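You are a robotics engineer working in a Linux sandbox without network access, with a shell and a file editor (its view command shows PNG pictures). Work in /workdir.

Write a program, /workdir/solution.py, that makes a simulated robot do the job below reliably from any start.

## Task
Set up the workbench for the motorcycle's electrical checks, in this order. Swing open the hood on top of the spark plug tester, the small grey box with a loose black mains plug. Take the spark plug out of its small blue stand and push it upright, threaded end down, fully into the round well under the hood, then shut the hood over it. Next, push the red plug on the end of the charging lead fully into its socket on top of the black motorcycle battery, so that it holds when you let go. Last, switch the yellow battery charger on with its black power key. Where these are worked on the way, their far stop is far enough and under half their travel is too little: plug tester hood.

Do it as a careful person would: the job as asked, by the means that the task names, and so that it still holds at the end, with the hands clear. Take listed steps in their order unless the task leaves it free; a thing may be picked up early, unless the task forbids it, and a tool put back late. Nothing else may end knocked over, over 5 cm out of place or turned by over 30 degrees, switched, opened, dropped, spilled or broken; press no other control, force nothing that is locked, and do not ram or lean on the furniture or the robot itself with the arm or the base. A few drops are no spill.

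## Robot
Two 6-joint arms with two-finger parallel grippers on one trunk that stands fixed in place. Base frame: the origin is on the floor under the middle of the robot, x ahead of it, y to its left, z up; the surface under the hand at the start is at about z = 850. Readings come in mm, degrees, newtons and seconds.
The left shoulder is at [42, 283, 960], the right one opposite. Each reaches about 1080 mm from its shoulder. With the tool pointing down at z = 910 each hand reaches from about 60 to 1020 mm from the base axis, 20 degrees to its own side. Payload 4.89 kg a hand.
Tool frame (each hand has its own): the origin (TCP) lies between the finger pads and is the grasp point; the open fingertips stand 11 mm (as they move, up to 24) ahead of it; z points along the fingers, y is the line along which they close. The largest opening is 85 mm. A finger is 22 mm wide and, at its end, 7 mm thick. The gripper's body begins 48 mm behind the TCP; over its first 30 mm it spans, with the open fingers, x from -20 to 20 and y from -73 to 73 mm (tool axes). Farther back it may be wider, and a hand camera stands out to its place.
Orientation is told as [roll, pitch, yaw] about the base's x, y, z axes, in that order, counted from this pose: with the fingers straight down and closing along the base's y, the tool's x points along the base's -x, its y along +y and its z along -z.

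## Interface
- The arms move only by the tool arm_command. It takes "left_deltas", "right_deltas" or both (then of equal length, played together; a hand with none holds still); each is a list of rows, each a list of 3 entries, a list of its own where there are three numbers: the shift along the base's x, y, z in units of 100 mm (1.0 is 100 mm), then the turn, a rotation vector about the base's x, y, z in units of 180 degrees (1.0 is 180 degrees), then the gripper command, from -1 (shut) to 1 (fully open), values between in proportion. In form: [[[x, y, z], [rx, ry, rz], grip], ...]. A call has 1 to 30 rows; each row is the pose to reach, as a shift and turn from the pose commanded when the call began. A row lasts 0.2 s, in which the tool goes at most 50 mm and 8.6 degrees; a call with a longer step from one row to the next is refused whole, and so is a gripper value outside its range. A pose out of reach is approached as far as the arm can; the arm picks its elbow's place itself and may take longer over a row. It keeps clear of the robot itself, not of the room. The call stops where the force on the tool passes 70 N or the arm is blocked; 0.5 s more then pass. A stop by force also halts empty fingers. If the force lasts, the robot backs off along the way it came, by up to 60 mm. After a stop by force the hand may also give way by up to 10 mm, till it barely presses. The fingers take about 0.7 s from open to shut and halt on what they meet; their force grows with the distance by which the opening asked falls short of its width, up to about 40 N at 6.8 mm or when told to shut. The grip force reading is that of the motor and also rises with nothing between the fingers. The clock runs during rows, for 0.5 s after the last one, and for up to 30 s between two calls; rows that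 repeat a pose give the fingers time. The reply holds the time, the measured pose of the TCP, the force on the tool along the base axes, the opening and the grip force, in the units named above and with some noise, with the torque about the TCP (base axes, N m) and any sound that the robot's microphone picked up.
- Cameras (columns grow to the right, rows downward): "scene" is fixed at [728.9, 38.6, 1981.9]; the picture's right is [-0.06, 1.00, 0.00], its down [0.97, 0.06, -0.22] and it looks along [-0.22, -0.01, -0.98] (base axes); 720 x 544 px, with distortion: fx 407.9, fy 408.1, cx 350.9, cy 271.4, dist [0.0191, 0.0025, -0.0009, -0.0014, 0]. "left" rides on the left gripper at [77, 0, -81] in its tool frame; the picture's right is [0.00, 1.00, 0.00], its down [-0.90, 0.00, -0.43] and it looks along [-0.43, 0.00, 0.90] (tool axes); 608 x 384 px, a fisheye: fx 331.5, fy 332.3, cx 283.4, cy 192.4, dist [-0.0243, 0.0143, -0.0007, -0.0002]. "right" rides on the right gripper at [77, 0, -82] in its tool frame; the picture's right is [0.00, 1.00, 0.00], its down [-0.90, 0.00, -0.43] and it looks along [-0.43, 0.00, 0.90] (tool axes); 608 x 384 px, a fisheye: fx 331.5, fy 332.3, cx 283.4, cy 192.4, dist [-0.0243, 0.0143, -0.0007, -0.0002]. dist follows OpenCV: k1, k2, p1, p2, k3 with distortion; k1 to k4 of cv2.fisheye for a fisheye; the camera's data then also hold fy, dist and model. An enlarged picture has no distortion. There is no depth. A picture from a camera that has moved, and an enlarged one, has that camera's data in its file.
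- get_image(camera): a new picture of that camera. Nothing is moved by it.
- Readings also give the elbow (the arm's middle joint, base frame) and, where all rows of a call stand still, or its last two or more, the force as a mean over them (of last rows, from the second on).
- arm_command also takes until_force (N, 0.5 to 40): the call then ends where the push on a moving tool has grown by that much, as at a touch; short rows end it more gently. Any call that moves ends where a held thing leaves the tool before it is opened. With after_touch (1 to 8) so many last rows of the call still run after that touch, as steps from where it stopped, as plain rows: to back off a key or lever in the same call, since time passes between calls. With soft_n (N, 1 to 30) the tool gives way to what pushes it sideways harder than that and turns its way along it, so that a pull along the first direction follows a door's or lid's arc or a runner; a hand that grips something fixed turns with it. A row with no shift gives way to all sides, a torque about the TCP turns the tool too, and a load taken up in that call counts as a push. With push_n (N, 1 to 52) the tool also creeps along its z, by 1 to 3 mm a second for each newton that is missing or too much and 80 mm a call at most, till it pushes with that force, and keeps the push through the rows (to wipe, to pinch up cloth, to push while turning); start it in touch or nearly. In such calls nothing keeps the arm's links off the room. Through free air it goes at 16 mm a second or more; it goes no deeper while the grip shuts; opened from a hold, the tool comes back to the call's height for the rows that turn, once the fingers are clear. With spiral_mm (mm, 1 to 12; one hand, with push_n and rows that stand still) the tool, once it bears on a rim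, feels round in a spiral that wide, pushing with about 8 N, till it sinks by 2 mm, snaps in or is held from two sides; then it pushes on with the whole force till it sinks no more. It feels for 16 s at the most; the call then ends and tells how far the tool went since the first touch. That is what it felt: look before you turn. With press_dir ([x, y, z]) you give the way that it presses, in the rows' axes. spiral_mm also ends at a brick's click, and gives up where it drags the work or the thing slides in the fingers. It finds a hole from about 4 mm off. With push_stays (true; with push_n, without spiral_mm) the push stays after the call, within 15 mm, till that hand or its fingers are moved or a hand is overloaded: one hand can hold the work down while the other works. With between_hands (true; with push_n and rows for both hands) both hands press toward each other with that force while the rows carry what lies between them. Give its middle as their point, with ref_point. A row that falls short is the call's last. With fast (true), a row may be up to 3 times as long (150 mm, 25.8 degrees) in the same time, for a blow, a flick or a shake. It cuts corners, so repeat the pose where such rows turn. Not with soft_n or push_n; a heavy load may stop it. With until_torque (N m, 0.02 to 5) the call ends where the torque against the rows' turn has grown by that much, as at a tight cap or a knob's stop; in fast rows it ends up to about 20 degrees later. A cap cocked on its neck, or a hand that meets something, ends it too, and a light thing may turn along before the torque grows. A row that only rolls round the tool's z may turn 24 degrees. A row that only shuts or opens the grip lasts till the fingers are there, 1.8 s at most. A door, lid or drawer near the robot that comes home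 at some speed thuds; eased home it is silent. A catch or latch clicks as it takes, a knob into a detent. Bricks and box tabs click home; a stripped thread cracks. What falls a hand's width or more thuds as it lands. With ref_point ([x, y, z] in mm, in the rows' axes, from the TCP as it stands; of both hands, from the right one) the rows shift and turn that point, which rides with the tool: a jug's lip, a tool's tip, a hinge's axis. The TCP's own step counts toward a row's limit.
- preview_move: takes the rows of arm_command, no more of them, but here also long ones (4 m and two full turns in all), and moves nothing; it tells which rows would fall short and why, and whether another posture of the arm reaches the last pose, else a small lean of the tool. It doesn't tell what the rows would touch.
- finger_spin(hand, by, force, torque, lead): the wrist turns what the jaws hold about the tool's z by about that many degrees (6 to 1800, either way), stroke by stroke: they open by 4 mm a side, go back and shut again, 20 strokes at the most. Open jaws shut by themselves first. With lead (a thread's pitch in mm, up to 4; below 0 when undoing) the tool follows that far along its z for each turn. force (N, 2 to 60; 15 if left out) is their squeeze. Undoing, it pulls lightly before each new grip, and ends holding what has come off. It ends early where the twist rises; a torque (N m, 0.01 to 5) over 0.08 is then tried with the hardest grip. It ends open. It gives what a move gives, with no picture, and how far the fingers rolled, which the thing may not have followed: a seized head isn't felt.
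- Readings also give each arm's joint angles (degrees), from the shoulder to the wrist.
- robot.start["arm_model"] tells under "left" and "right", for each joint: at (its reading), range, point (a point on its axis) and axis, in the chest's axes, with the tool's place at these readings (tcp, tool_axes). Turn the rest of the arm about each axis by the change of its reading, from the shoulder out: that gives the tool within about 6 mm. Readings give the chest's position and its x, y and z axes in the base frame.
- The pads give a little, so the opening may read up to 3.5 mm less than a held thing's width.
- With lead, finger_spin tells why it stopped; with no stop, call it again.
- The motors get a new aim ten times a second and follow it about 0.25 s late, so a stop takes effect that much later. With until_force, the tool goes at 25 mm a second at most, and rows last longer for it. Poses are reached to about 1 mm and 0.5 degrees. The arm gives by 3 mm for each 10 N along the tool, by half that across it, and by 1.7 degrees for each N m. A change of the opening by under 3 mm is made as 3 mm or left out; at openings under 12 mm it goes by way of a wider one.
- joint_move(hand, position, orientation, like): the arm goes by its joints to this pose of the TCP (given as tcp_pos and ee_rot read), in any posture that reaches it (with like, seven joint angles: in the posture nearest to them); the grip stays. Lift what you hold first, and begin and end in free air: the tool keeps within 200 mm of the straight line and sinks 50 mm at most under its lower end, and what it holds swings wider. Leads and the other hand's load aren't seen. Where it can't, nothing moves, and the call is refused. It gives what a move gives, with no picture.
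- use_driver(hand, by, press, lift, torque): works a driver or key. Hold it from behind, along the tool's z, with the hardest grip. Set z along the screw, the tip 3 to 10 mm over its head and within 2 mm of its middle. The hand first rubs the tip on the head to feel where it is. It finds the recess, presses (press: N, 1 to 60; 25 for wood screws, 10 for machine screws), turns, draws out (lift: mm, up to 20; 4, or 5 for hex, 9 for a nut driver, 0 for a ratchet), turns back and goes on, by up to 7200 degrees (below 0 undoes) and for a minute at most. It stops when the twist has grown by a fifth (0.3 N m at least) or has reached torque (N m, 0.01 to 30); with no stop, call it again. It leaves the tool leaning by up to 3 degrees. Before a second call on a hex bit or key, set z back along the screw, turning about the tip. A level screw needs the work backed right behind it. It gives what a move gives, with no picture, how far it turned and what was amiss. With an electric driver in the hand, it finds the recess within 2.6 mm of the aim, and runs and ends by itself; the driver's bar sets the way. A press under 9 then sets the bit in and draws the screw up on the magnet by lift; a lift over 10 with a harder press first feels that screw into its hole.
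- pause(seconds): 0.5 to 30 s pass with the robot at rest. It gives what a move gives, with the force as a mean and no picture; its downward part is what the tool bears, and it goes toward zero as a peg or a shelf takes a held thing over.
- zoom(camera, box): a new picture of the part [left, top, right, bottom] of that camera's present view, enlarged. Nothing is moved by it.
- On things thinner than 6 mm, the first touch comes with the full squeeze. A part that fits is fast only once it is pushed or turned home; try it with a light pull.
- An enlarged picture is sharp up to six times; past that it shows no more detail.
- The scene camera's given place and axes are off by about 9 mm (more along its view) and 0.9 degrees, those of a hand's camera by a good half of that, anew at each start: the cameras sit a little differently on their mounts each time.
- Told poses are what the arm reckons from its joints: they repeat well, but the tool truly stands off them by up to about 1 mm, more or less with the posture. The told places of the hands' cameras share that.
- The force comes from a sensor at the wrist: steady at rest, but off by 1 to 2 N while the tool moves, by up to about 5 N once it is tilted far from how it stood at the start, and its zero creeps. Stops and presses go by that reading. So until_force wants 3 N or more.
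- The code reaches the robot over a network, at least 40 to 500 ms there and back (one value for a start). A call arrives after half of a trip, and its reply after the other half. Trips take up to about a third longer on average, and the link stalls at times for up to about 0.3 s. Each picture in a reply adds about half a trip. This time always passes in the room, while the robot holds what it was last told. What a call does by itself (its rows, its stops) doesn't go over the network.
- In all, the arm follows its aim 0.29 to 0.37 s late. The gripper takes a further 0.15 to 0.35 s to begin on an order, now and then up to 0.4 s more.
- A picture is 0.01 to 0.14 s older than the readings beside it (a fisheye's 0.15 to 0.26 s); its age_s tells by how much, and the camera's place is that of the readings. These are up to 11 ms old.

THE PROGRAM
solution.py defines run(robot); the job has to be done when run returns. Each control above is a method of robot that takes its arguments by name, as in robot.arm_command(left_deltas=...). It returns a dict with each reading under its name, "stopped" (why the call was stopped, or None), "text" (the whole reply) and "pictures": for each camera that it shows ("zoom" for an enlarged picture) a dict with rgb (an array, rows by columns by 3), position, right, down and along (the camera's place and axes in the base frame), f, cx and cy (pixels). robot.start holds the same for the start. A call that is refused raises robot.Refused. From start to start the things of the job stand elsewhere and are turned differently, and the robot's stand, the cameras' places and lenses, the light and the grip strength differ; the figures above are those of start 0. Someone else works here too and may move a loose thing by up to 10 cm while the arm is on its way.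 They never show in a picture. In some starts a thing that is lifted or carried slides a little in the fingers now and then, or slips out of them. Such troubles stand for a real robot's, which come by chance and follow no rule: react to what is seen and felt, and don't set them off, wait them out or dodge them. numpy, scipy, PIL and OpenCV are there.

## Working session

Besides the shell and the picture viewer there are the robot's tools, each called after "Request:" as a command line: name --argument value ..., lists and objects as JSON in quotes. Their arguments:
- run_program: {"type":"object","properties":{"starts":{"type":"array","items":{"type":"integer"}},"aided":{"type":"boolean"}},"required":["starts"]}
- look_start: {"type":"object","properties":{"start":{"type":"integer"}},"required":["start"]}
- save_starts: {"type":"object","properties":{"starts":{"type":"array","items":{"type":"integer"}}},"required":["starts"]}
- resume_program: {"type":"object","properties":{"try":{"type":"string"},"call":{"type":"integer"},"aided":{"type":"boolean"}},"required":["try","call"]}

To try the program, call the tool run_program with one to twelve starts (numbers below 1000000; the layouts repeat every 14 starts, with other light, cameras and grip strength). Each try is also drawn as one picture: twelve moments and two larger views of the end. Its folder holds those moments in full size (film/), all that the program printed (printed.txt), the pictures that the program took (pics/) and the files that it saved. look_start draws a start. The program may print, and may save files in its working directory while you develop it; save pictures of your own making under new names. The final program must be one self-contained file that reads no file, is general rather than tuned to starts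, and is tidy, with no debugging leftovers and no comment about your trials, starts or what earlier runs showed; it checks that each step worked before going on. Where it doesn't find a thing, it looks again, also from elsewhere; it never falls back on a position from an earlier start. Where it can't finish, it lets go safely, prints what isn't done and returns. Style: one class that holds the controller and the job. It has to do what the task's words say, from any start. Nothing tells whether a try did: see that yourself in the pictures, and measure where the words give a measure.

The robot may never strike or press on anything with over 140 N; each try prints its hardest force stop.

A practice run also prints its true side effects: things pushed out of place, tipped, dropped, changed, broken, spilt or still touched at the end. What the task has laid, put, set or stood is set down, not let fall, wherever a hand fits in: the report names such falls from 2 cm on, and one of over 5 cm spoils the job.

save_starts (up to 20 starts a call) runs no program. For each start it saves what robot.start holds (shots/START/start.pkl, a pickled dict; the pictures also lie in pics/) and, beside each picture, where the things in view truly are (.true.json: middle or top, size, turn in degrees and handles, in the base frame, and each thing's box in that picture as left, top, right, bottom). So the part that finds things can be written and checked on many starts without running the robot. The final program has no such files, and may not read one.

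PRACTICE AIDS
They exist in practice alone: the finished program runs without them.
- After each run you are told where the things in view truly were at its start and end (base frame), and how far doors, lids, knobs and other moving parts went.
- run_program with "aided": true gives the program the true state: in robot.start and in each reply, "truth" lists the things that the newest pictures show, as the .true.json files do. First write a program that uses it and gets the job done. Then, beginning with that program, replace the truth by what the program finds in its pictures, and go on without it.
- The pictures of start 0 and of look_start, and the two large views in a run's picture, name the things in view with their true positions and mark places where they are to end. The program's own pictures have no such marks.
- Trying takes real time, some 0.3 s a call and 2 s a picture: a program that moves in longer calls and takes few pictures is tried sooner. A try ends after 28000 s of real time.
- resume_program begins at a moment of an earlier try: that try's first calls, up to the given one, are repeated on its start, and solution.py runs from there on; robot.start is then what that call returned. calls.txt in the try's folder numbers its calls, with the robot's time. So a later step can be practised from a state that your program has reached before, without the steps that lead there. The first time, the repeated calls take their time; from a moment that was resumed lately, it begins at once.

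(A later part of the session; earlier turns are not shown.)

Request:
run_program --starts '[1,2004,8,11,3,5]' --aided true

```text
start 1: the program ran to its end; ended at 489 s after 353 calls; force stops 0; side effects: none; picture: runs/041_start1/film.png
truly, at the start (base frame, mm): plug tester hood middle [385.0, -50.0, 973.0], turned to -0.0 degrees (shut 0.0, open 80.0); spark plug middle [420.0, 193.0, 896.0], turned -90.0 degrees; plug tester well top [400.0, -50.0, 910.0], turned -90.0 degrees; motorcycle battery middle [684.0, 176.0, 921.0], turned 89.0 degrees; charger power key middle [935.0, 108.0, 924.0], slid to -0.0 (shut 0.0, open 2.0); plug test key middle [310.0, -99.0, 911.0], slid to -0.0 (shut 0.0, open 2.0); spark plug tester plug middle [440.0, -200.0, 871.0], turned -90.0 degrees; spark plug tester middle [364.0, -50.0, 889.0], turned -90.0 degrees; spark plug tester cord middle [391.0, -159.0, 868.0]; sponge middle [530.0, -205.0, 866.0]; wire brush middle [625.0, -110.0, 870.0], turned -90.0 degrees; float bowl middle [700.0, -178.0, 867.0], turned -80.0 degrees; front sprocket middle [700.0, -70.0, 854.0], turned -90.0 degrees; spark plug stand middle [420.0, 170.0, 861.0], turned -90.0 degrees; copper paste tin middle [525.0, 260.0, 863.0], turned -90.0 degrees; spanner middle [580.0, 120.0, 854.0], turned -90.0 degrees
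truly, at the end (base frame, mm): plug tester hood middle [385.0, -50.0, 973.0], turned to -0.0 degrees (shut 0.0, open 80.0); spark plug middle [420.0, 193.0, 896.0], turned -90.0 degrees; plug tester well top [400.0, -50.0, 910.0], turned -90.0 degrees; motorcycle battery middle [684.0, 176.0, 921.0], turned 89.0 degrees; charger power key middle [935.0, 108.0, 924.0], slid to -0.0 (shut 0.0, open 2.0); charging plug middle [685.0, 176.0, 994.0], turned -109.0 degrees; press ram middle [910.0, 390.0, 1045.0], slid to 0.0 (shut 0.0, open 36.0); charging lead middle [821.0, 189.0, 898.0]; bronze bush middle [720.0, 350.0, 890.0], slid to 0.0 (shut 0.0, open 26.0); press lever middle [986.0, 340.0, 1190.0], turned to 0.0 degrees (shut 0.0, open 114.0); charger voltage slider middle [936.0, 173.0, 930.0], slid to 24.0 (shut 0.0, open 24.0); suspension rocker middle [720.0, 350.0, 864.0], turned -90.0 degrees; radiator cap middle [635.0, 330.0, 856.0], turned -90.0 degrees; battery charger middle [960.0, 150.0, 887.0], turned -90.0 degrees; spanner middle [580.0, 120.0, 854.0], turned -90.0 degrees; copper paste tin middle [525.0, 260.0, 863.0], turned -90.0 degrees
truly, parts that move: plug tester hood turns from 0 (shut) to 80 (open) degrees: -0 at the start, -0 to -0 on the way, -0 at the end; charger power key slides from 0 (shut) to 2 (open) mm: -0 at the start, -0 to -0 on the way, -0 at the end; plug test key slides from 0 (shut) to 2 (open) mm: -0 at the start, -0 to -0 on the way, -0 at the end; bronze bush slides from 0 (shut) to 26 (open) mm: 0 at the start, 0 to 0 on the way, 0 at the end; press ram slides from 0 (shut) to 36 (open) mm: 0 at the start, 0 to 0 on the way, 0 at the end; press lever turns from 0 (shut) to 114 (open) degrees: 0 at the start, 0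 to 0 on the way, 0 at the end; bath timer dial turns from 0 (shut) to 90 (open) degrees: 0 at the start, 0 to 0 on the way, 0 at the end; bath start key slides from 0 (shut) to 2 (open) mm: -0 at the start, -0 to -0 on the way, -0 at the end
Could not plug: the charging plug does not sit fully in the battery
Could not plug: the charging plug does not sit fully in the battery

start 2004: the program ran to its end; ended at 691 s after 454 calls; force stops 0; side effects: none; picture: runs/041_start2004/film.png
truly, at the start (base frame, mm): plug tester hood middle [385.0, -100.0, 973.0], turned to -0.0 degrees (shut 0.0, open 80.0); spark plug middle [420.0, 143.0, 896.0], turned -90.0 degrees; motorcycle battery middle [690.0, 87.0, 921.0], turned -179.0 degrees; charger power key middle [935.0, 58.0, 924.0], slid to -0.0 (shut 0.0, open 2.0); plug test key middle [310.0, -149.0, 911.0], slid to -0.0 (shut 0.0, open 2.0); spark plug tester middle [364.0, -100.0, 889.0], turned -90.0 degrees; spark plug tester cord middle [391.0, -209.0, 868.0]; spark plug tester plug middle [440.0, -250.0, 871.0], turned -90.0 degrees
truly, at the end (base frame, mm): plug tester hood middle [385.0, -100.0, 973.0], turned to -0.0 degrees (shut 0.0, open 80.0); spark plug middle [420.0, 143.0, 896.0], turned -90.0 degrees; plug tester well top [400.0, -100.0, 910.0], turned -90.0 degrees; motorcycle battery middle [690.0, 87.0, 921.0], turned -179.0 degrees; charger power key middle [935.0, 58.0, 924.0], slid to -0.0 (shut 0.0, open 2.0); charging plug middle [690.0, 87.0, 993.0], turned -57.0 degrees; charging lead middle [788.0, 150.0, 897.0]; spanner middle [580.0, 70.0, 854.0], turned -90.0 degrees; charger voltage slider middle [936.0, 123.0, 930.0], slid to 24.0 (shut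 0.0, open 24.0); bronze bush middle [720.0, 300.0, 890.0], slid to 0.0 (shut 0.0, open 26.0); radiator cap middle [635.0, 280.0, 856.0], turned -90.0 degrees; suspension rocker middle [720.0, 300.0, 864.0], turned -90.0 degrees; front sprocket middle [700.0, -120.0, 854.0], turned -90.0 degrees; bath timer dial middle [812.0, -155.0, 914.0], turned to 0.0 degrees (shut 0.0, open 90.0); copper paste tin middle [525.0, 210.0, 863.0], turned -90.0 degrees; press ram middle [910.0, 340.0, 1045.0], slid to 0.0 (shut 0.0, open 36.0)
truly, parts that move: plug tester hood turns from 0 (shut) to 80 (open) degrees: -0 at the start, -0 to -0 on the way, -0 at the end; charger power key slides from 0 (shut) to 2 (open) mm: -0 at the start, -0 to -0 on the way, -0 at the end; plug test key slides from 0 (shut) to 2 (open) mm: -0 at the start, -0 to -0 on the way, -0 at the end; press ram slides from 0 (shut) to 36 (open) mm: 0 at the start, 0 to 0 on the way, 0 at the end; bronze bush slides from 0 (shut) to 26 (open) mm: 0 at the start, 0 to 0 on the way, 0 at the end; bath start key slides from 0 (shut) to 2 (open) mm: -0 at the start, -0 to -0 on the way, -0 at the end; bath timer dial turns from 0 (shut) to 90 (open) degrees: 0 at the start, 0 to 0 on the way, 0 at the end; charger voltage slider slides from 0 (shut) to 24 (open) mm: 24 at the start, 24 to 24 on the way, 24 at the end
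Could not plug: the charging plug does not sit fully in the battery
Could not plug: the battery is no longer where it was
Could not plug: the charging plug does not go in
Could not plug: the place is out of reach
Could not plug: the place is out of reach
Could not plug: the battery is no longer where it was

start 8: the program ran to its end; ended at 663 s after 428 calls; force stops 0; side effects: none; picture: runs/041_start8/film.png
truly, at the start (base frame, mm): plug tester hood middle [385.0, 0.0, 973.0], turned to -0.0 degrees (shut 0.0, open 80.0); spark plug middle [420.0, 242.0, 896.0], turned -90.0 degrees; plug tester well top [400.0, 0.0, 910.0], turned -90.0 degrees; motorcycle battery middle [681.0, 233.0, 921.0], turned -103.0 degrees; charger power key middle [935.0, 158.0, 924.0], slid to -0.0 (shut 0.0, open 2.0); plug test key middle [310.0, -49.0, 911.0], slid to -0.0 (shut 0.0, open 2.0); spark plug tester middle [364.0, 0.0, 889.0], turned -90.0 degrees; spark plug tester plug middle [440.0, -150.0, 871.0], turned -90.0 degrees; spark plug tester cord middle [391.0, -109.0, 868.0]; copper paste tin middle [525.0, 310.0, 863.0], turned -90.0 degrees; sponge middle [530.0, -155.0, 866.0]; spark plug stand middle [420.0, 220.0, 861.0], turned -90.0 degrees
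truly, at the end (base frame, mm): plug tester hood middle [385.0, 0.0, 973.0], turned to -0.0 degrees (shut 0.0, open 80.0); spark plug middle [420.0, 242.0, 896.0], turned -90.0 degrees; plug tester well top [400.0, 0.0, 910.0], turned -90.0 degrees; motorcycle battery middle [681.0, 233.0, 921.0], turned -103.0 degrees; charger power key middle [935.0, 158.0, 924.0], slid to -0.0 (shut 0.0, open 2.0); charging plug middle [682.0, 233.0, 993.0], turned -94.0 degrees; charging lead middle [825.0, 248.0, 896.0]; bronze bush middle [720.0, 400.0, 890.0], slid to 0.0 (shut 0.0, open 26.0); spanner middle [580.0, 170.0, 854.0], turned -90.0 degrees; radiator cap middle [635.0, 380.0, 856.0], turned -90.0 degrees; suspension rocker middle [720.0, 400.0, 864.0], turned -90.0 degrees; charger voltage slider middle [936.0, 223.0, 930.0], slid to 24.0 (shut 0.0, open 24.0); press ram middle [910.0, 440.0, 1045.0], slid to 0.0 (shut 0.0, open 36.0); copper paste tin middle [525.0, 310.0, 863.0], turned -90.0 degrees; lid middle [540.0, -700.0, 1065.0], turned 180.0 degrees; press lever middle [986.0, 390.0, 1190.0], turned to 0.0 degrees (shut 0.0, open 114.0)
truly, parts that move: plug tester hood turns from 0 (shut) to 80 (open) degrees: -0 at the start, -0 to -0 on the way, -0 at the end; charger power key slides from 0 (shut) to 2 (open) mm: -0 at the start, -0 to -0 on the way, -0 at the end; plug test key slides from 0 (shut) to 2 (open) mm: -0 at the start, -0 to -0 on the way, -0 at the end; bronze bush slides from 0 (shut) to 26 (open) mm: 0 at the start, 0 to 0 on the way, 0 at the end; press ram slides from 0 (shut) to 36 (open) mm: 0 at the start, 0 to 0 on the way, 0 at the end; press lever turns from 0 (shut) to 114 (open) degrees: 0 at the start, 0 to 0 on the way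, 0 at the end; bath timer dial turns from 0 (shut) to 90 (open) degrees: 0 at the start, 0 to 0 on the way, 0 at the end; bath start key slides from 0 (shut) to 2 (open) mm: -0 at the start, -0 to -0 on the way, -0 at the end
Could not plug: the charging plug does not sit fully in the battery
Could not plug: the charging plug does not sit fully in the battery
Could not plug: something is in the way
Could not plug: something is in the way
Could not plug: something is in the way

start 11: the program ran to its end; ended at 652 s after 494 calls; force stops 0; side effects: none; picture: runs/041_start11/film.png
truly, at the start (base frame, mm): plug tester hood middle [385.0, -50.0, 973.0], turned to -0.0 degrees (shut 0.0, open 80.0); spark plug middle [420.0, 192.0, 896.0], turned -90.0 degrees; motorcycle battery middle [685.0, 150.0, 921.0], turned -178.0 degrees; charger power key middle [935.0, 108.0, 924.0], slid to -0.0 (shut 0.0, open 2.0); plug test key middle [310.0, -99.0, 911.0], slid to -0.0 (shut 0.0, open 2.0); spark plug tester plug middle [440.0, -200.0, 871.0], turned -90.0 degrees; spark plug tester middle [364.0, -50.0, 889.0], turned -90.0 degrees; spark plug tester cord middle [391.0, -159.0, 868.0]; sponge middle [530.0, -205.0, 866.0]; wire brush middle [625.0, -110.0, 870.0], turned -90.0 degrees; spark plug stand middle [420.0, 170.0, 861.0], turned -90.0 degrees; copper paste tin middle [525.0, 260.0, 863.0], turned -90.0 degrees; float bowl middle [700.0, -178.0, 867.0], turned -80.0 degrees; front sprocket middle [700.0, -70.0, 854.0], turned -90.0 degrees; spanner middle [580.0, 120.0, 854.0], turned -90.0 degrees
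truly, at the end (base frame, mm): plug tester hood middle [385.0, -50.0, 973.0], turned to -0.0 degrees (shut 0.0, open 80.0); spark plug middle [420.0, 192.0, 896.0], turned -90.0 degrees; plug tester well top [400.0, -50.0, 910.0], turned -90.0 degrees; motorcycle battery middle [685.0, 150.0, 921.0], turned -178.0 degrees; charger power key middle [935.0, 108.0, 924.0], slid to -0.0 (shut 0.0, open 2.0); charging plug middle [685.0, 150.0, 993.0], turned -100.0 degrees; charging lead middle [803.0, 190.0, 914.0]; spanner middle [580.0, 120.0, 854.0], turned -90.0 degrees; charger voltage slider middle [936.0, 173.0, 930.0], slid to 24.0 (shut 0.0, open 24.0); bronze bush middle [720.0, 350.0, 890.0], slid to 0.0 (shut 0.0, open 26.0); radiator cap middle [635.0, 330.0, 856.0], turned -90.0 degrees; suspension rocker middle [720.0, 350.0, 864.0], turned -90.0 degrees; copper paste tin middle [525.0, 260.0, 863.0], turned -90.0 degrees; press ram middle [910.0, 390.0, 1045.0], slid to 0.0 (shut 0.0, open 36.0); front sprocket middle [700.0, -70.0, 854.0], turned -90.0 degrees; bath timer dial middle [812.0, -105.0, 914.0], turned to 0.0 degrees (shut 0.0, open 90.0)
truly, parts that move: plug tester hood turns from 0 (shut) to 80 (open) degrees: -0 at the start, -0 to -0 on the way, -0 at the end; charger power key slides from 0 (shut) to 2 (open) mm: -0 at the start, -0 to -0 on the way, -0 at the end; plug test key slides from 0 (shut) to 2 (open) mm: -0 at the start, -0 to -0 on the way, -0 at the end; bronze bush slides from 0 (shut) to 26 (open) mm: 0 at the start, 0 to 0 on the way, 0 at the end; press ram slides from 0 (shut) to 36 (open) mm: 0 at the start, 0 to 0 on the way, 0 at the end; press lever turns from 0 (shut) to 114 (open) degrees: 0 at the start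, 0 to 0 on the way, 0 at the end; bath timer dial turns from 0 (shut) to 90 (open) degrees: 0 at the start, 0 to 0 on the way, 0 at the end; bath start key slides from 0 (shut) to 2 (open) mm: -0 at the start, -0 to -0 on the way, -0 at the end
Could not plug: the charging plug does not sit fully in the battery
Could not plug: the charging plug does not sit fully in the battery
Could not plug: the battery is no longer where it was
Could not plug: the charging plug does not sit fully in the battery
Could not plug: the battery is no longer where it was
Could not plug: it slipped out of the fingers

start 3: the program ran to its end; ended at 616 s after 397 calls; force stops 0; side effects: none; picture: runs/041_start3/film.png
truly, at the start (base frame, mm): plug tester hood middle [385.0, -50.0, 973.0], turned to -0.0 degrees (shut 0.0, open 80.0); spark plug middle [420.0, 192.0, 896.0], turned -90.0 degrees; plug tester well top [400.0, -50.0, 910.0], turned -90.0 degrees; motorcycle battery middle [676.0, 195.0, 921.0], turned 86.0 degrees; charger power key middle [935.0, 108.0, 924.0], slid to -0.0 (shut 0.0, open 2.0); plug test key middle [310.0, -99.0, 911.0], slid to -0.0 (shut 0.0, open 2.0); spark plug tester plug middle [440.0, -200.0, 871.0], turned -90.0 degrees; spark plug tester cord middle [391.0, -159.0, 868.0]; spark plug tester middle [364.0, -50.0, 889.0], turned -90.0 degrees; sponge middle [530.0, -205.0, 866.0]; copper paste tin middle [525.0, 260.0, 863.0], turned -90.0 degrees; wire brush middle [625.0, -110.0, 870.0], turned -90.0 degrees; spark plug stand middle [420.0, 170.0, 861.0], turned -90.0 degrees; radiator cap middle [635.0, 330.0, 856.0], turned -90.0 degrees; bronze bush middle [720.0, 350.0, 890.0], slid to 0.0 (shut 0.0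, open 26.0); float bowl middle [700.0, -178.0, 867.0], turned -80.0 degrees
truly, at the end (base frame, mm): plug tester hood middle [385.0, -50.0, 973.0], turned to -0.0 degrees (shut 0.0, open 80.0); spark plug middle [420.0, 192.0, 896.0], turned -90.0 degrees; plug tester well top [400.0, -50.0, 910.0], turned -90.0 degrees; motorcycle battery middle [677.0, 199.0, 921.0], turned 86.0 degrees; charger power key middle [935.0, 108.0, 924.0], slid to -0.0 (shut 0.0, open 2.0); charging plug middle [677.0, 199.0, 993.0], turned -94.0 degrees; charging lead middle [827.0, 201.0, 895.0]; bronze bush middle [720.0, 350.0, 890.0], slid to 0.0 (shut 0.0, open 26.0); spanner middle [580.0, 120.0, 854.0], turned -90.0 degrees; radiator cap middle [635.0, 330.0, 856.0], turned -90.0 degrees; suspension rocker middle [720.0, 350.0, 864.0], turned -90.0 degrees; press ram middle [910.0, 390.0, 1045.0], slid to 0.0 (shut 0.0, open 36.0); copper paste tin middle [525.0, 260.0, 863.0], turned -90.0 degrees; charger voltage slider middle [936.0, 173.0, 930.0], slid to 24.0 (shut 0.0, open 24.0); press lever middle [986.0, 340.0, 1190.0], turned to 0.0 degrees (shut 0.0, open 114.0); battery charger middle [960.0, 150.0, 887.0], turned -90.0 degrees
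truly, parts that move: plug tester hood turns from 0 (shut) to 80 (open) degrees: -0 at the start, -0 to -0 on the way, -0 at the end; charger power key slides from 0 (shut) to 2 (open) mm: -0 at the start, -0 to -0 on the way, -0 at the end; plug test key slides from 0 (shut) to 2 (open) mm: -0 at the start, -0 to -0 on the way, -0 at the end; bronze bush slides from 0 (shut) to 26 (open) mm: 0 at the start, 0 to 0 on the way, 0 at the end; press ram slides from 0 (shut) to 36 (open) mm: 0 at the start, 0 to 0 on the way, 0 at the end; press lever turns from 0 (shut) to 114 (open) degrees: 0 at the start, 0 to 0 on the way, 0 at the end; bath timer dial turns from 0 (shut) to 90 (open) degrees: 0 at the start, 0 to 0 on the way, 0 at the end; bath start key slides from 0 (shut) to 2 (open) mm: -0 at the start, -0 to -0 on the way, -0 at the end
Could not plug: it slipped out of the fingers
Could not plug: the charging plug does not sit fully in the battery
Could not plug: the charging plug does not sit fully in the battery

start 5: the program ran to its end; ended at 700 s after 417 calls; force stops 0; side effects: none; picture: runs/041_start5/film.png
truly, at the start (base frame, mm): plug tester hood middle [385.0, -50.0, 973.0], turned to -0.0 degrees (shut 0.0, open 80.0); spark plug middle [420.0, 193.0, 896.0], turned -90.0 degrees; plug tester well top [400.0, -50.0, 910.0], turned -90.0 degrees; motorcycle battery middle [657.0, 165.0, 921.0], turned 88.0 degrees; charger power key middle [935.0, 108.0, 924.0], slid to -0.0 (shut 0.0, open 2.0); plug test key middle [310.0, -99.0, 911.0], slid to -0.0 (shut 0.0, open 2.0); copper paste tin middle [525.0, 260.0, 863.0], turned -90.0 degrees; spark plug tester middle [364.0, -50.0, 889.0], turned -90.0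 degrees; spark plug stand middle [420.0, 170.0, 861.0], turned -90.0 degrees; radiator cap middle [635.0, 330.0, 856.0], turned -90.0 degrees; spark plug tester cord middle [391.0, -159.0, 868.0]; spark plug tester plug middle [440.0, -200.0, 871.0], turned -90.0 degrees; spanner middle [580.0, 120.0, 854.0], turned -90.0 degrees; bronze bush middle [720.0, 350.0, 890.0], slid to 0.0 (shut 0.0, open 26.0); suspension rocker middle [720.0, 350.0, 864.0], turned -90.0 degrees; sponge middle [530.0, -205.0, 866.0]
truly, at the end (base frame, mm): plug tester hood middle [385.0, -50.0, 973.0], turned to -0.0 degrees (shut 0.0, open 80.0); spark plug middle [420.0, 193.0, 896.0], turned -90.0 degrees; plug tester well top [400.0, -50.0, 910.0], turned -90.0 degrees; motorcycle battery middle [655.0, 164.0, 921.0], turned 88.0 degrees; charger power key middle [935.0, 108.0, 924.0], slid to -0.0 (shut 0.0, open 2.0); charging plug middle [655.0, 164.0, 993.0], turned -111.0 degrees; charging lead middle [802.0, 183.0, 898.0]; spanner middle [580.0, 120.0, 854.0], turned -90.0 degrees; bronze bush middle [720.0, 350.0, 890.0], slid to 0.0 (shut 0.0, open 26.0); copper paste tin middle [525.0, 260.0, 863.0], turned -90.0 degrees; radiator cap middle [635.0, 330.0, 856.0], turned -90.0 degrees; suspension rocker middle [720.0, 350.0, 864.0], turned -90.0 degrees; charger voltage slider middle [936.0, 173.0, 930.0], slid to 24.0 (shut 0.0, open 24.0); press ram middle [910.0, 390.0, 1045.0], slid to 0.0 (shut 0.0, open 36.0); front sprocket middle [700.0, -70.0, 854.0], turned -90.0 degrees; spark plug stand middle [420.0, 170.0, 861.0], turned -90.0 degrees
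truly, parts that move: plug tester hood turns from 0 (shut) to 80 (open) degrees: -0 at the start, -0 to -0 on the way, -0 at the end; charger power key slides from 0 (shut) to 2 (open) mm: -0 at the start, -0 to -0 on the way, -0 at the end; plug test key slides from 0 (shut) to 2 (open) mm: -0 at the start, -0 to -0 on the way, -0 at the end; bronze bush slides from 0 (shut) to 26 (open) mm: 0 at the start, 0 to 0 on the way, 0 at the end; press ram slides from 0 (shut) to 36 (open) mm: 0 at the start, 0 to 0 on the way, 0 at the end; press lever turns from 0 (shut) to 114 (open) degrees: 0 at the start, 0 to 0 on the way, 0 at the end; bath timer dial turns from 0 (shut) to 90 (open) degrees: 0 at the start, 0 to 0 on the way, 0 at the end; bath start key slides from 0 (shut) to 2 (open) mm: -0 at the start, -0 to -0 on the way, -0 at the end
Could not plug: the charging plug does not sit fully in the battery
Could not plug: the charging plug does not sit fully in the battery
Could not plug: the charging plug does not sit fully in the battery
```

```bash
cd /workdir && grep -c RESULT runs/041_*/log.txt | tr '\n' ' '; grep -h RESULT runs/041_*/log.txt | cut -c1-12 | sort | uniq -c; for s in 2004 11; do echo == $s; grep -B3 -A1 -E "no longer|out of reach|slipped" runs/041_start$s/log.txt | cut -c1-210; done; echo == 8;  grep -B4 "in the way" runs/041_start8/log.txt | cut -c1-170
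```

```text
runs/041_start1/log.txt:3 runs/041_start11/log.txt:3 runs/041_start2004/log.txt:3 runs/041_start3/log.txt:3 runs/041_start5/log.txt:3 runs/041_start8/log.txt:3      18 RESULT True 
== 2004
   #217 l [ 682.5   86.6 1039. ] [ -0.2 -33.1   6.3] F [-1.8  1.3 -0.4] w 23.5   heard: pop
  choose left [ 696.5   87.5 1039.7] [ 6.3 -0.2 -0.1] clear 15.1
  v61 #222 check l battery q0.94  [690.2  87.4 851.7] [0.9 0.  0. ] err [0.2 0.4]
!! Could not plug: the battery is no longer where it was
  v63 #228 check l battery q0.86  [690.9  87.1 850. ] [0.6 0.  0. ] err [0.9 0.1]
--
  v89 #335 check l charging plug q0.80  [ 667.1  127.1 1009.5] [  0.7 -19.2  -0.3] err [ 5.2  0.2 -0.3] tilt 2
     hold lean -25 -> -44 [10.4 -0.2 -3. ] before err [-0.2  0.2  3.6] tilt 2
  v90 #337 check l battery q0.95  [690.6  87.4 851.6] [-179.1    0.     0. ] err [0.6 0.4]
   #338 l [ 685.9  101.7 1042.8] [-0.3 37.5  0. ] F [ 1.5 -1.4 -1.9] w 23.5   left hand out of reach, approached as far as the arm can: row 8 (row 8: joint 3 at its end (1 is at the shoulder); short by 5.0 mm a
!! Could not plug: the place is out of reach
  v92 #346 check l battery q0.88  [691.   87.1 850. ] [1. 0. 0.] err [1.  0.1]
--
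  v97 #368 check l battery q0.87  [691.3  87.2 852.2] [0.7 0.  0. ] err [1.3 0.2]
   #369 l [ 705.8   97.1 1011.7] [-2.2 52.4 29.6] F [ 4.9 -4.5 29.1] w 23.5 PUSH 
   TRUTH False [693.0, 89.0, 998.0] 26
   #374 l [ 719.   106.  1023.4] [-1.7 51.8 29.9] F [ 1.2 -1.8 -1.7] w 45.1   left hand out of reach, approached as far as the arm can: row 2 (row 2: joint 3 at its end (1 is at the shoulder); short by 6.0 mm a
!! Could not plug: the place is out of reach
  v99 #382 check l battery q0.51  [696.7  87.7 850. ] [0.7 0.  0. ] err [6.7 0.7]
--
  v110 #419 check l charging plug q0.97  [ 669.8  133.6 1010.7] [24.1 -0.1  0.1] err [ 0.7  0.6 -0.3] tilt 1
     hold lean -0 -> -0 [ 0.3 -0.2 -1.2] before err [0.3 0.7 0.9] tilt 1
  v111 #421 check l battery q0.38 NO [698.1  86.9 850.2] [1. 0. 0.] err [ 8.1 -0.1]
!! Could not plug: the battery is no longer where it was
  v113 #427 check l battery q0.87  [691.1  87.2 850. ] [0.8 0.  0. ] err [1.1 0.2]
== 11
  v73 #282 check l charging plug q0.80  [ 659.3  193.7 1011.3] [-0.3  0.1  0. ] err [-0.7  0.7  0.3] tilt 1
     hold lean 0 -> -0 [ 0.1  0.4 -0.2] before err [-0.9  0.4  0.5] tilt 1
  v74 #284 check l battery q0.73  [684.  150.5 850.9] [1.6 0.  0. ] err [-1.   0.5]
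!! Could not plug: the battery is no longer where it was
  v76 #290 check l battery q0.87  [685.4 149.7 850. ] [1.6 0.  0. ] err [ 0.4 -0.3]
--
  v95 #360 check l charging plug q0.78  [ 655.4  189.1 1010.8] [-175.7    0.1   -0.1] err [-0.6  0.  -0.2] tilt 2
     hold lean 0 -> 0 [ 0.   0.4 -0.4] before err [-0.7  0.4  0.2] tilt 2
  v96 #362 check l battery q0.80  [684.3 150.  850.4] [-178.3    0.     0. ] err [-0.7 -0. ]
!! Could not plug: the battery is no longer where it was
  v98 #368 check l battery q0.87  [685.4 149.9 850. ] [-178.3    0.     0. ] err [ 0.4 -0.1]
--
   #425 l [ 689.3  151.5 1040.6] [-0.4 21.6  9.2] F [ 0.8 -1.6  0.5] w 23.9   heard: pop
  choose left [ 690.7  149.7 1039. ] [ 9.2  0.1 -0.4] clear 15.0
   #427 l [ 689.5  151.3 1048.7] [-0.4 21.5  9.2] F [ 0.4 -0.9  1.2] w 0.0  stopped in row 2 (left hand): the held thing left the tool; the comman
!! Could not plug: it slipped out of the fingers
  v115 #433 check l battery q0.57  [687.2 149.8 850. ] [-178.3    0.     0. ] err [ 2.2 -0.2]
== 8
  v82 #315 measure charging plug q0.70 [680.7 233.4 978.3] [-97.7   0.    0. ] tilt 0 err [-0.3  0.4  0.3] tilt 1 -99.0
  choose left [ 681.1  236.5 1014.9] [82.3 12.   0. ] clear 3.0
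  v83 #321 check l charging plug q0.79  [680.7 233.1 978.3] [-91.4  -0.   -0. ] err [-0.3  0.1  0.3] tilt 1
   #323 l [ 681.9  236.  1022.6] [-0.1 12.1 82.4] F [ 1.5 -0.6  1.4] w 30.0  stopped in row 11 (left hand): touch; the commanded pose now lies on t
!! Could not plug: something is in the way
--
  v88 #338 measure charging plug q0.69 [681.7 233.2 978.2] [80.  0.  0.] tilt 0 err [ 0.7  0.2 -0.8] tilt 3 -99.0
  choose left [ 681.7  233.2 1015.2] [80.  0.  0.] clear 5.2
  v89 #344 check l charging plug q0.77  [681.7 233.4 978.2] [72.6  0.  -0. ] err [ 0.7  0.4 -0.8] tilt 3
   #346 l [ 682.5  233.  1022.1] [ 0.  -0.1 80.1] F [-0.2 -0.1  2.6] w 30.0  stopped in row 11 (left hand): touch; the commanded pose now lies on t
!! Could not plug: something is in the way
--
  v94 #361 measure charging plug q0.67 [682.2 233.5 978.5] [77.1  0.   0. ] tilt 0 err [ 0.2  0.5 -0.5] tilt 5 -99.0
  choose left [ 682.2  233.5 1015.5] [62.1  0.   0. ] clear 5.4
  v95 #367 check l charging plug q0.72  [682.  233.2 978.5] [72.7  0.   0. ] err [-0.   0.2 -0.5] tilt 5
   #369 l [ 682.5  232.7 1021.9] [-0.1 -0.1 62.4] F [-0.2 -0.2  2.4] w 29.5  stopped in row 12 (left hand): touch; the commanded pose now lies on t
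!! Could not plug: something is in the way
```

```bash
cd /workdir && grep -E "check l battery|spot l battery|Could" runs/041_start2004/log.txt | sed -n 8,40p | cut -c1-120; python show.py 041_start2004 55 99 111 041_start11 115 
```

```text
  v37 #129 check l battery q0.65  [690.7  86.8 850. ] [0.7 0.  0. ] err [ 0.7 -0.2]
 v36 spot l battery 6.3s True
  v46 #165 check l battery q0.98  [690.1  87.5 851.5] [1. 0. 0.] err [0.1 0.5]
  v47 #168 check l battery q0.96  [690.5  87.  851.9] [0.8 0.  0. ] err [ 0.5 -0. ]
  v48 #172 check l battery q0.98  [690.3  87.1 851.8] [0.8 0.  0. ] err [0.3 0.1]
  v49 #183 check l battery q0.73  [690.6  87.1 852.3] [0.9 0.  0. ] err [0.6 0.1]
  v52 #191 check l battery q0.53  [696.9  87.7 850. ] [0.8 0.  0. ] err [6.9 0.7]
  v53 #193 check l battery q0.54  [696.9  87.6 850. ] [0.8 0.  0. ] err [6.9 0.6]
  v54 #195 check l battery q0.41 NO [660.5  87.  850. ] [-179.9    0.     0. ] err [-29.5   0. ]
  v55 #197 check l battery q0.38 NO [727.2  87.7 850. ] [0.4 0.  0. ] err [37.2  0.7]
  v56 #199 check l battery q0.38 NO [727.1  87.7 850. ] [-179.6    0.     0. ] err [37.1  0.7]
 v51 spot l battery 16.5s True
  v61 #222 check l battery q0.94  [690.2  87.4 851.7] [0.9 0.  0. ] err [0.2 0.4]
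!! Could not plug: the battery is no longer where it was
  v63 #228 check l battery q0.86  [690.9  87.1 850. ] [0.6 0.  0. ] err [0.9 0.1]
 v62 spot l battery 8.3s True
  v66 #241 check l battery q0.86  [690.1  87.5 851.5] [0.9 0.  0. ] err [0.1 0.5]
  v67 #244 check l battery q0.85  [690.6  87.2 851.6] [0.8 0.  0. ] err [0.6 0.2]
  v68 #248 check l battery q0.83  [691.4  86.9 851.7] [0.9 0.  0. ] err [ 1.4 -0.1]
  v69 #262 check l battery q0.74  [690.7  87.2 852.4] [0.9 0.  0. ] err [0.7 0.2]
  v74 #276 check l battery q0.57  [696.8  87.7 850. ] [0.8 0.  0. ] err [6.8 0.7]
  v75 #278 check l battery q0.57  [696.8  87.7 850. ] [-179.2    0.     0. ] err [6.8 0.7]
  v76 #280 check l battery q0.41 NO [660.7  87.  850. ] [-179.9    0.     0. ] err [-29.3  -0. ]
  v77 #282 check l battery q0.37 NO [727.6  87.7 850. ] [-179.7    0.     0. ] err [37.6  0.7]
  v78 #284 check l battery q0.31 NO [642.   86.9 850. ] [0.3 0.  0. ] err [-48.   -0.1]
 v73 spot l battery 13.9s True
  v83 #307 check l battery q0.46  [697.9  87.2 850.7] [-179.4    0.     0. ] err [7.9 0.2]
  v84 #310 check l battery q0.57  [697.9  87.3 851.9] [-179.2    0.     0. ] err [7.9 0.3]
  v85 #314 check l battery q0.63  [696.9  87.5 851.9] [-179.2    0.     0. ] err [6.9 0.5]
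!! Could not plug: the charging plug does not go in
  v87 #324 check l battery q0.87  [691.4  87.3 850. ] [-179.3    0.     0. ] err [1.4 0.3]
 v86 spot l battery 5.2s True
  v90 #337 check l battery q0.95  [690.6  87.4 851.6] [-179.1    0.     0. ] err [0.6 0.4]
```

View /workdir/tmp/a.png

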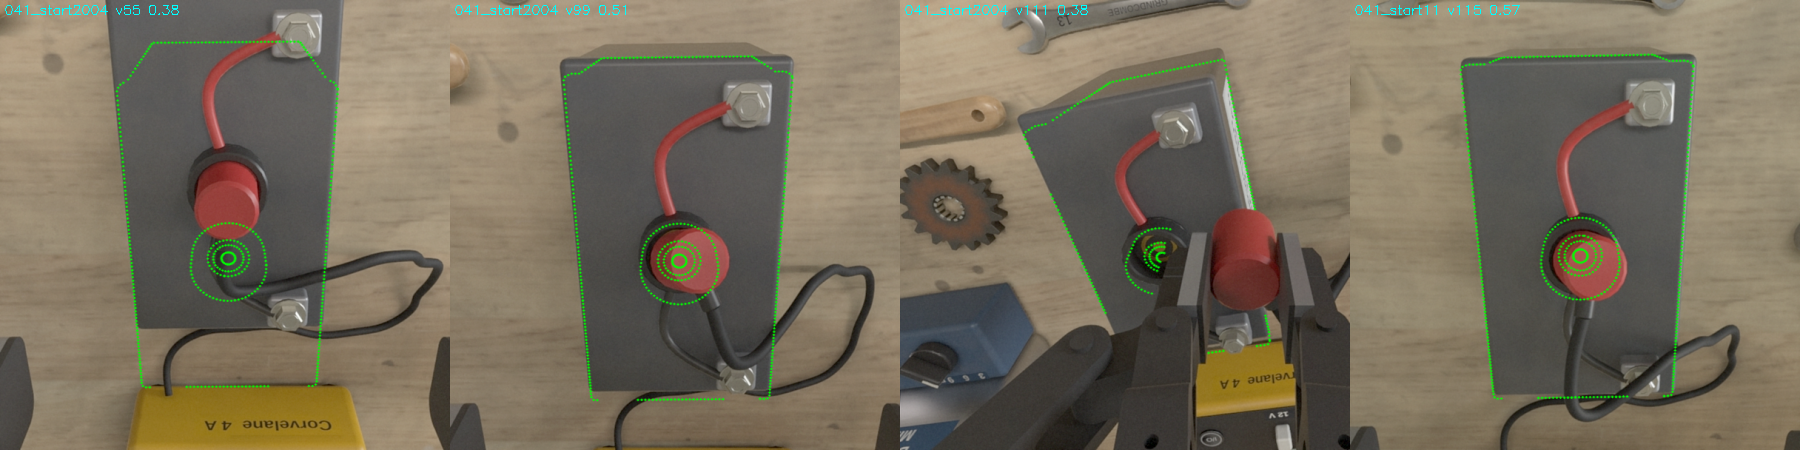

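```bash
cd /workdir && cp main.py solution.py && cp main.py final_v3.py && awk 'length>120' solution.py | wc -l; python -m pyflakes solution.py 2>/dev/null; python -c "import solution"; grep -n -E "open\(|pickle|truth|debug|TODO" solution.py; md5sum solution.py
```

```text
0
00af26f69eefc6f6b9c19ff632690a6c  solution.py
```

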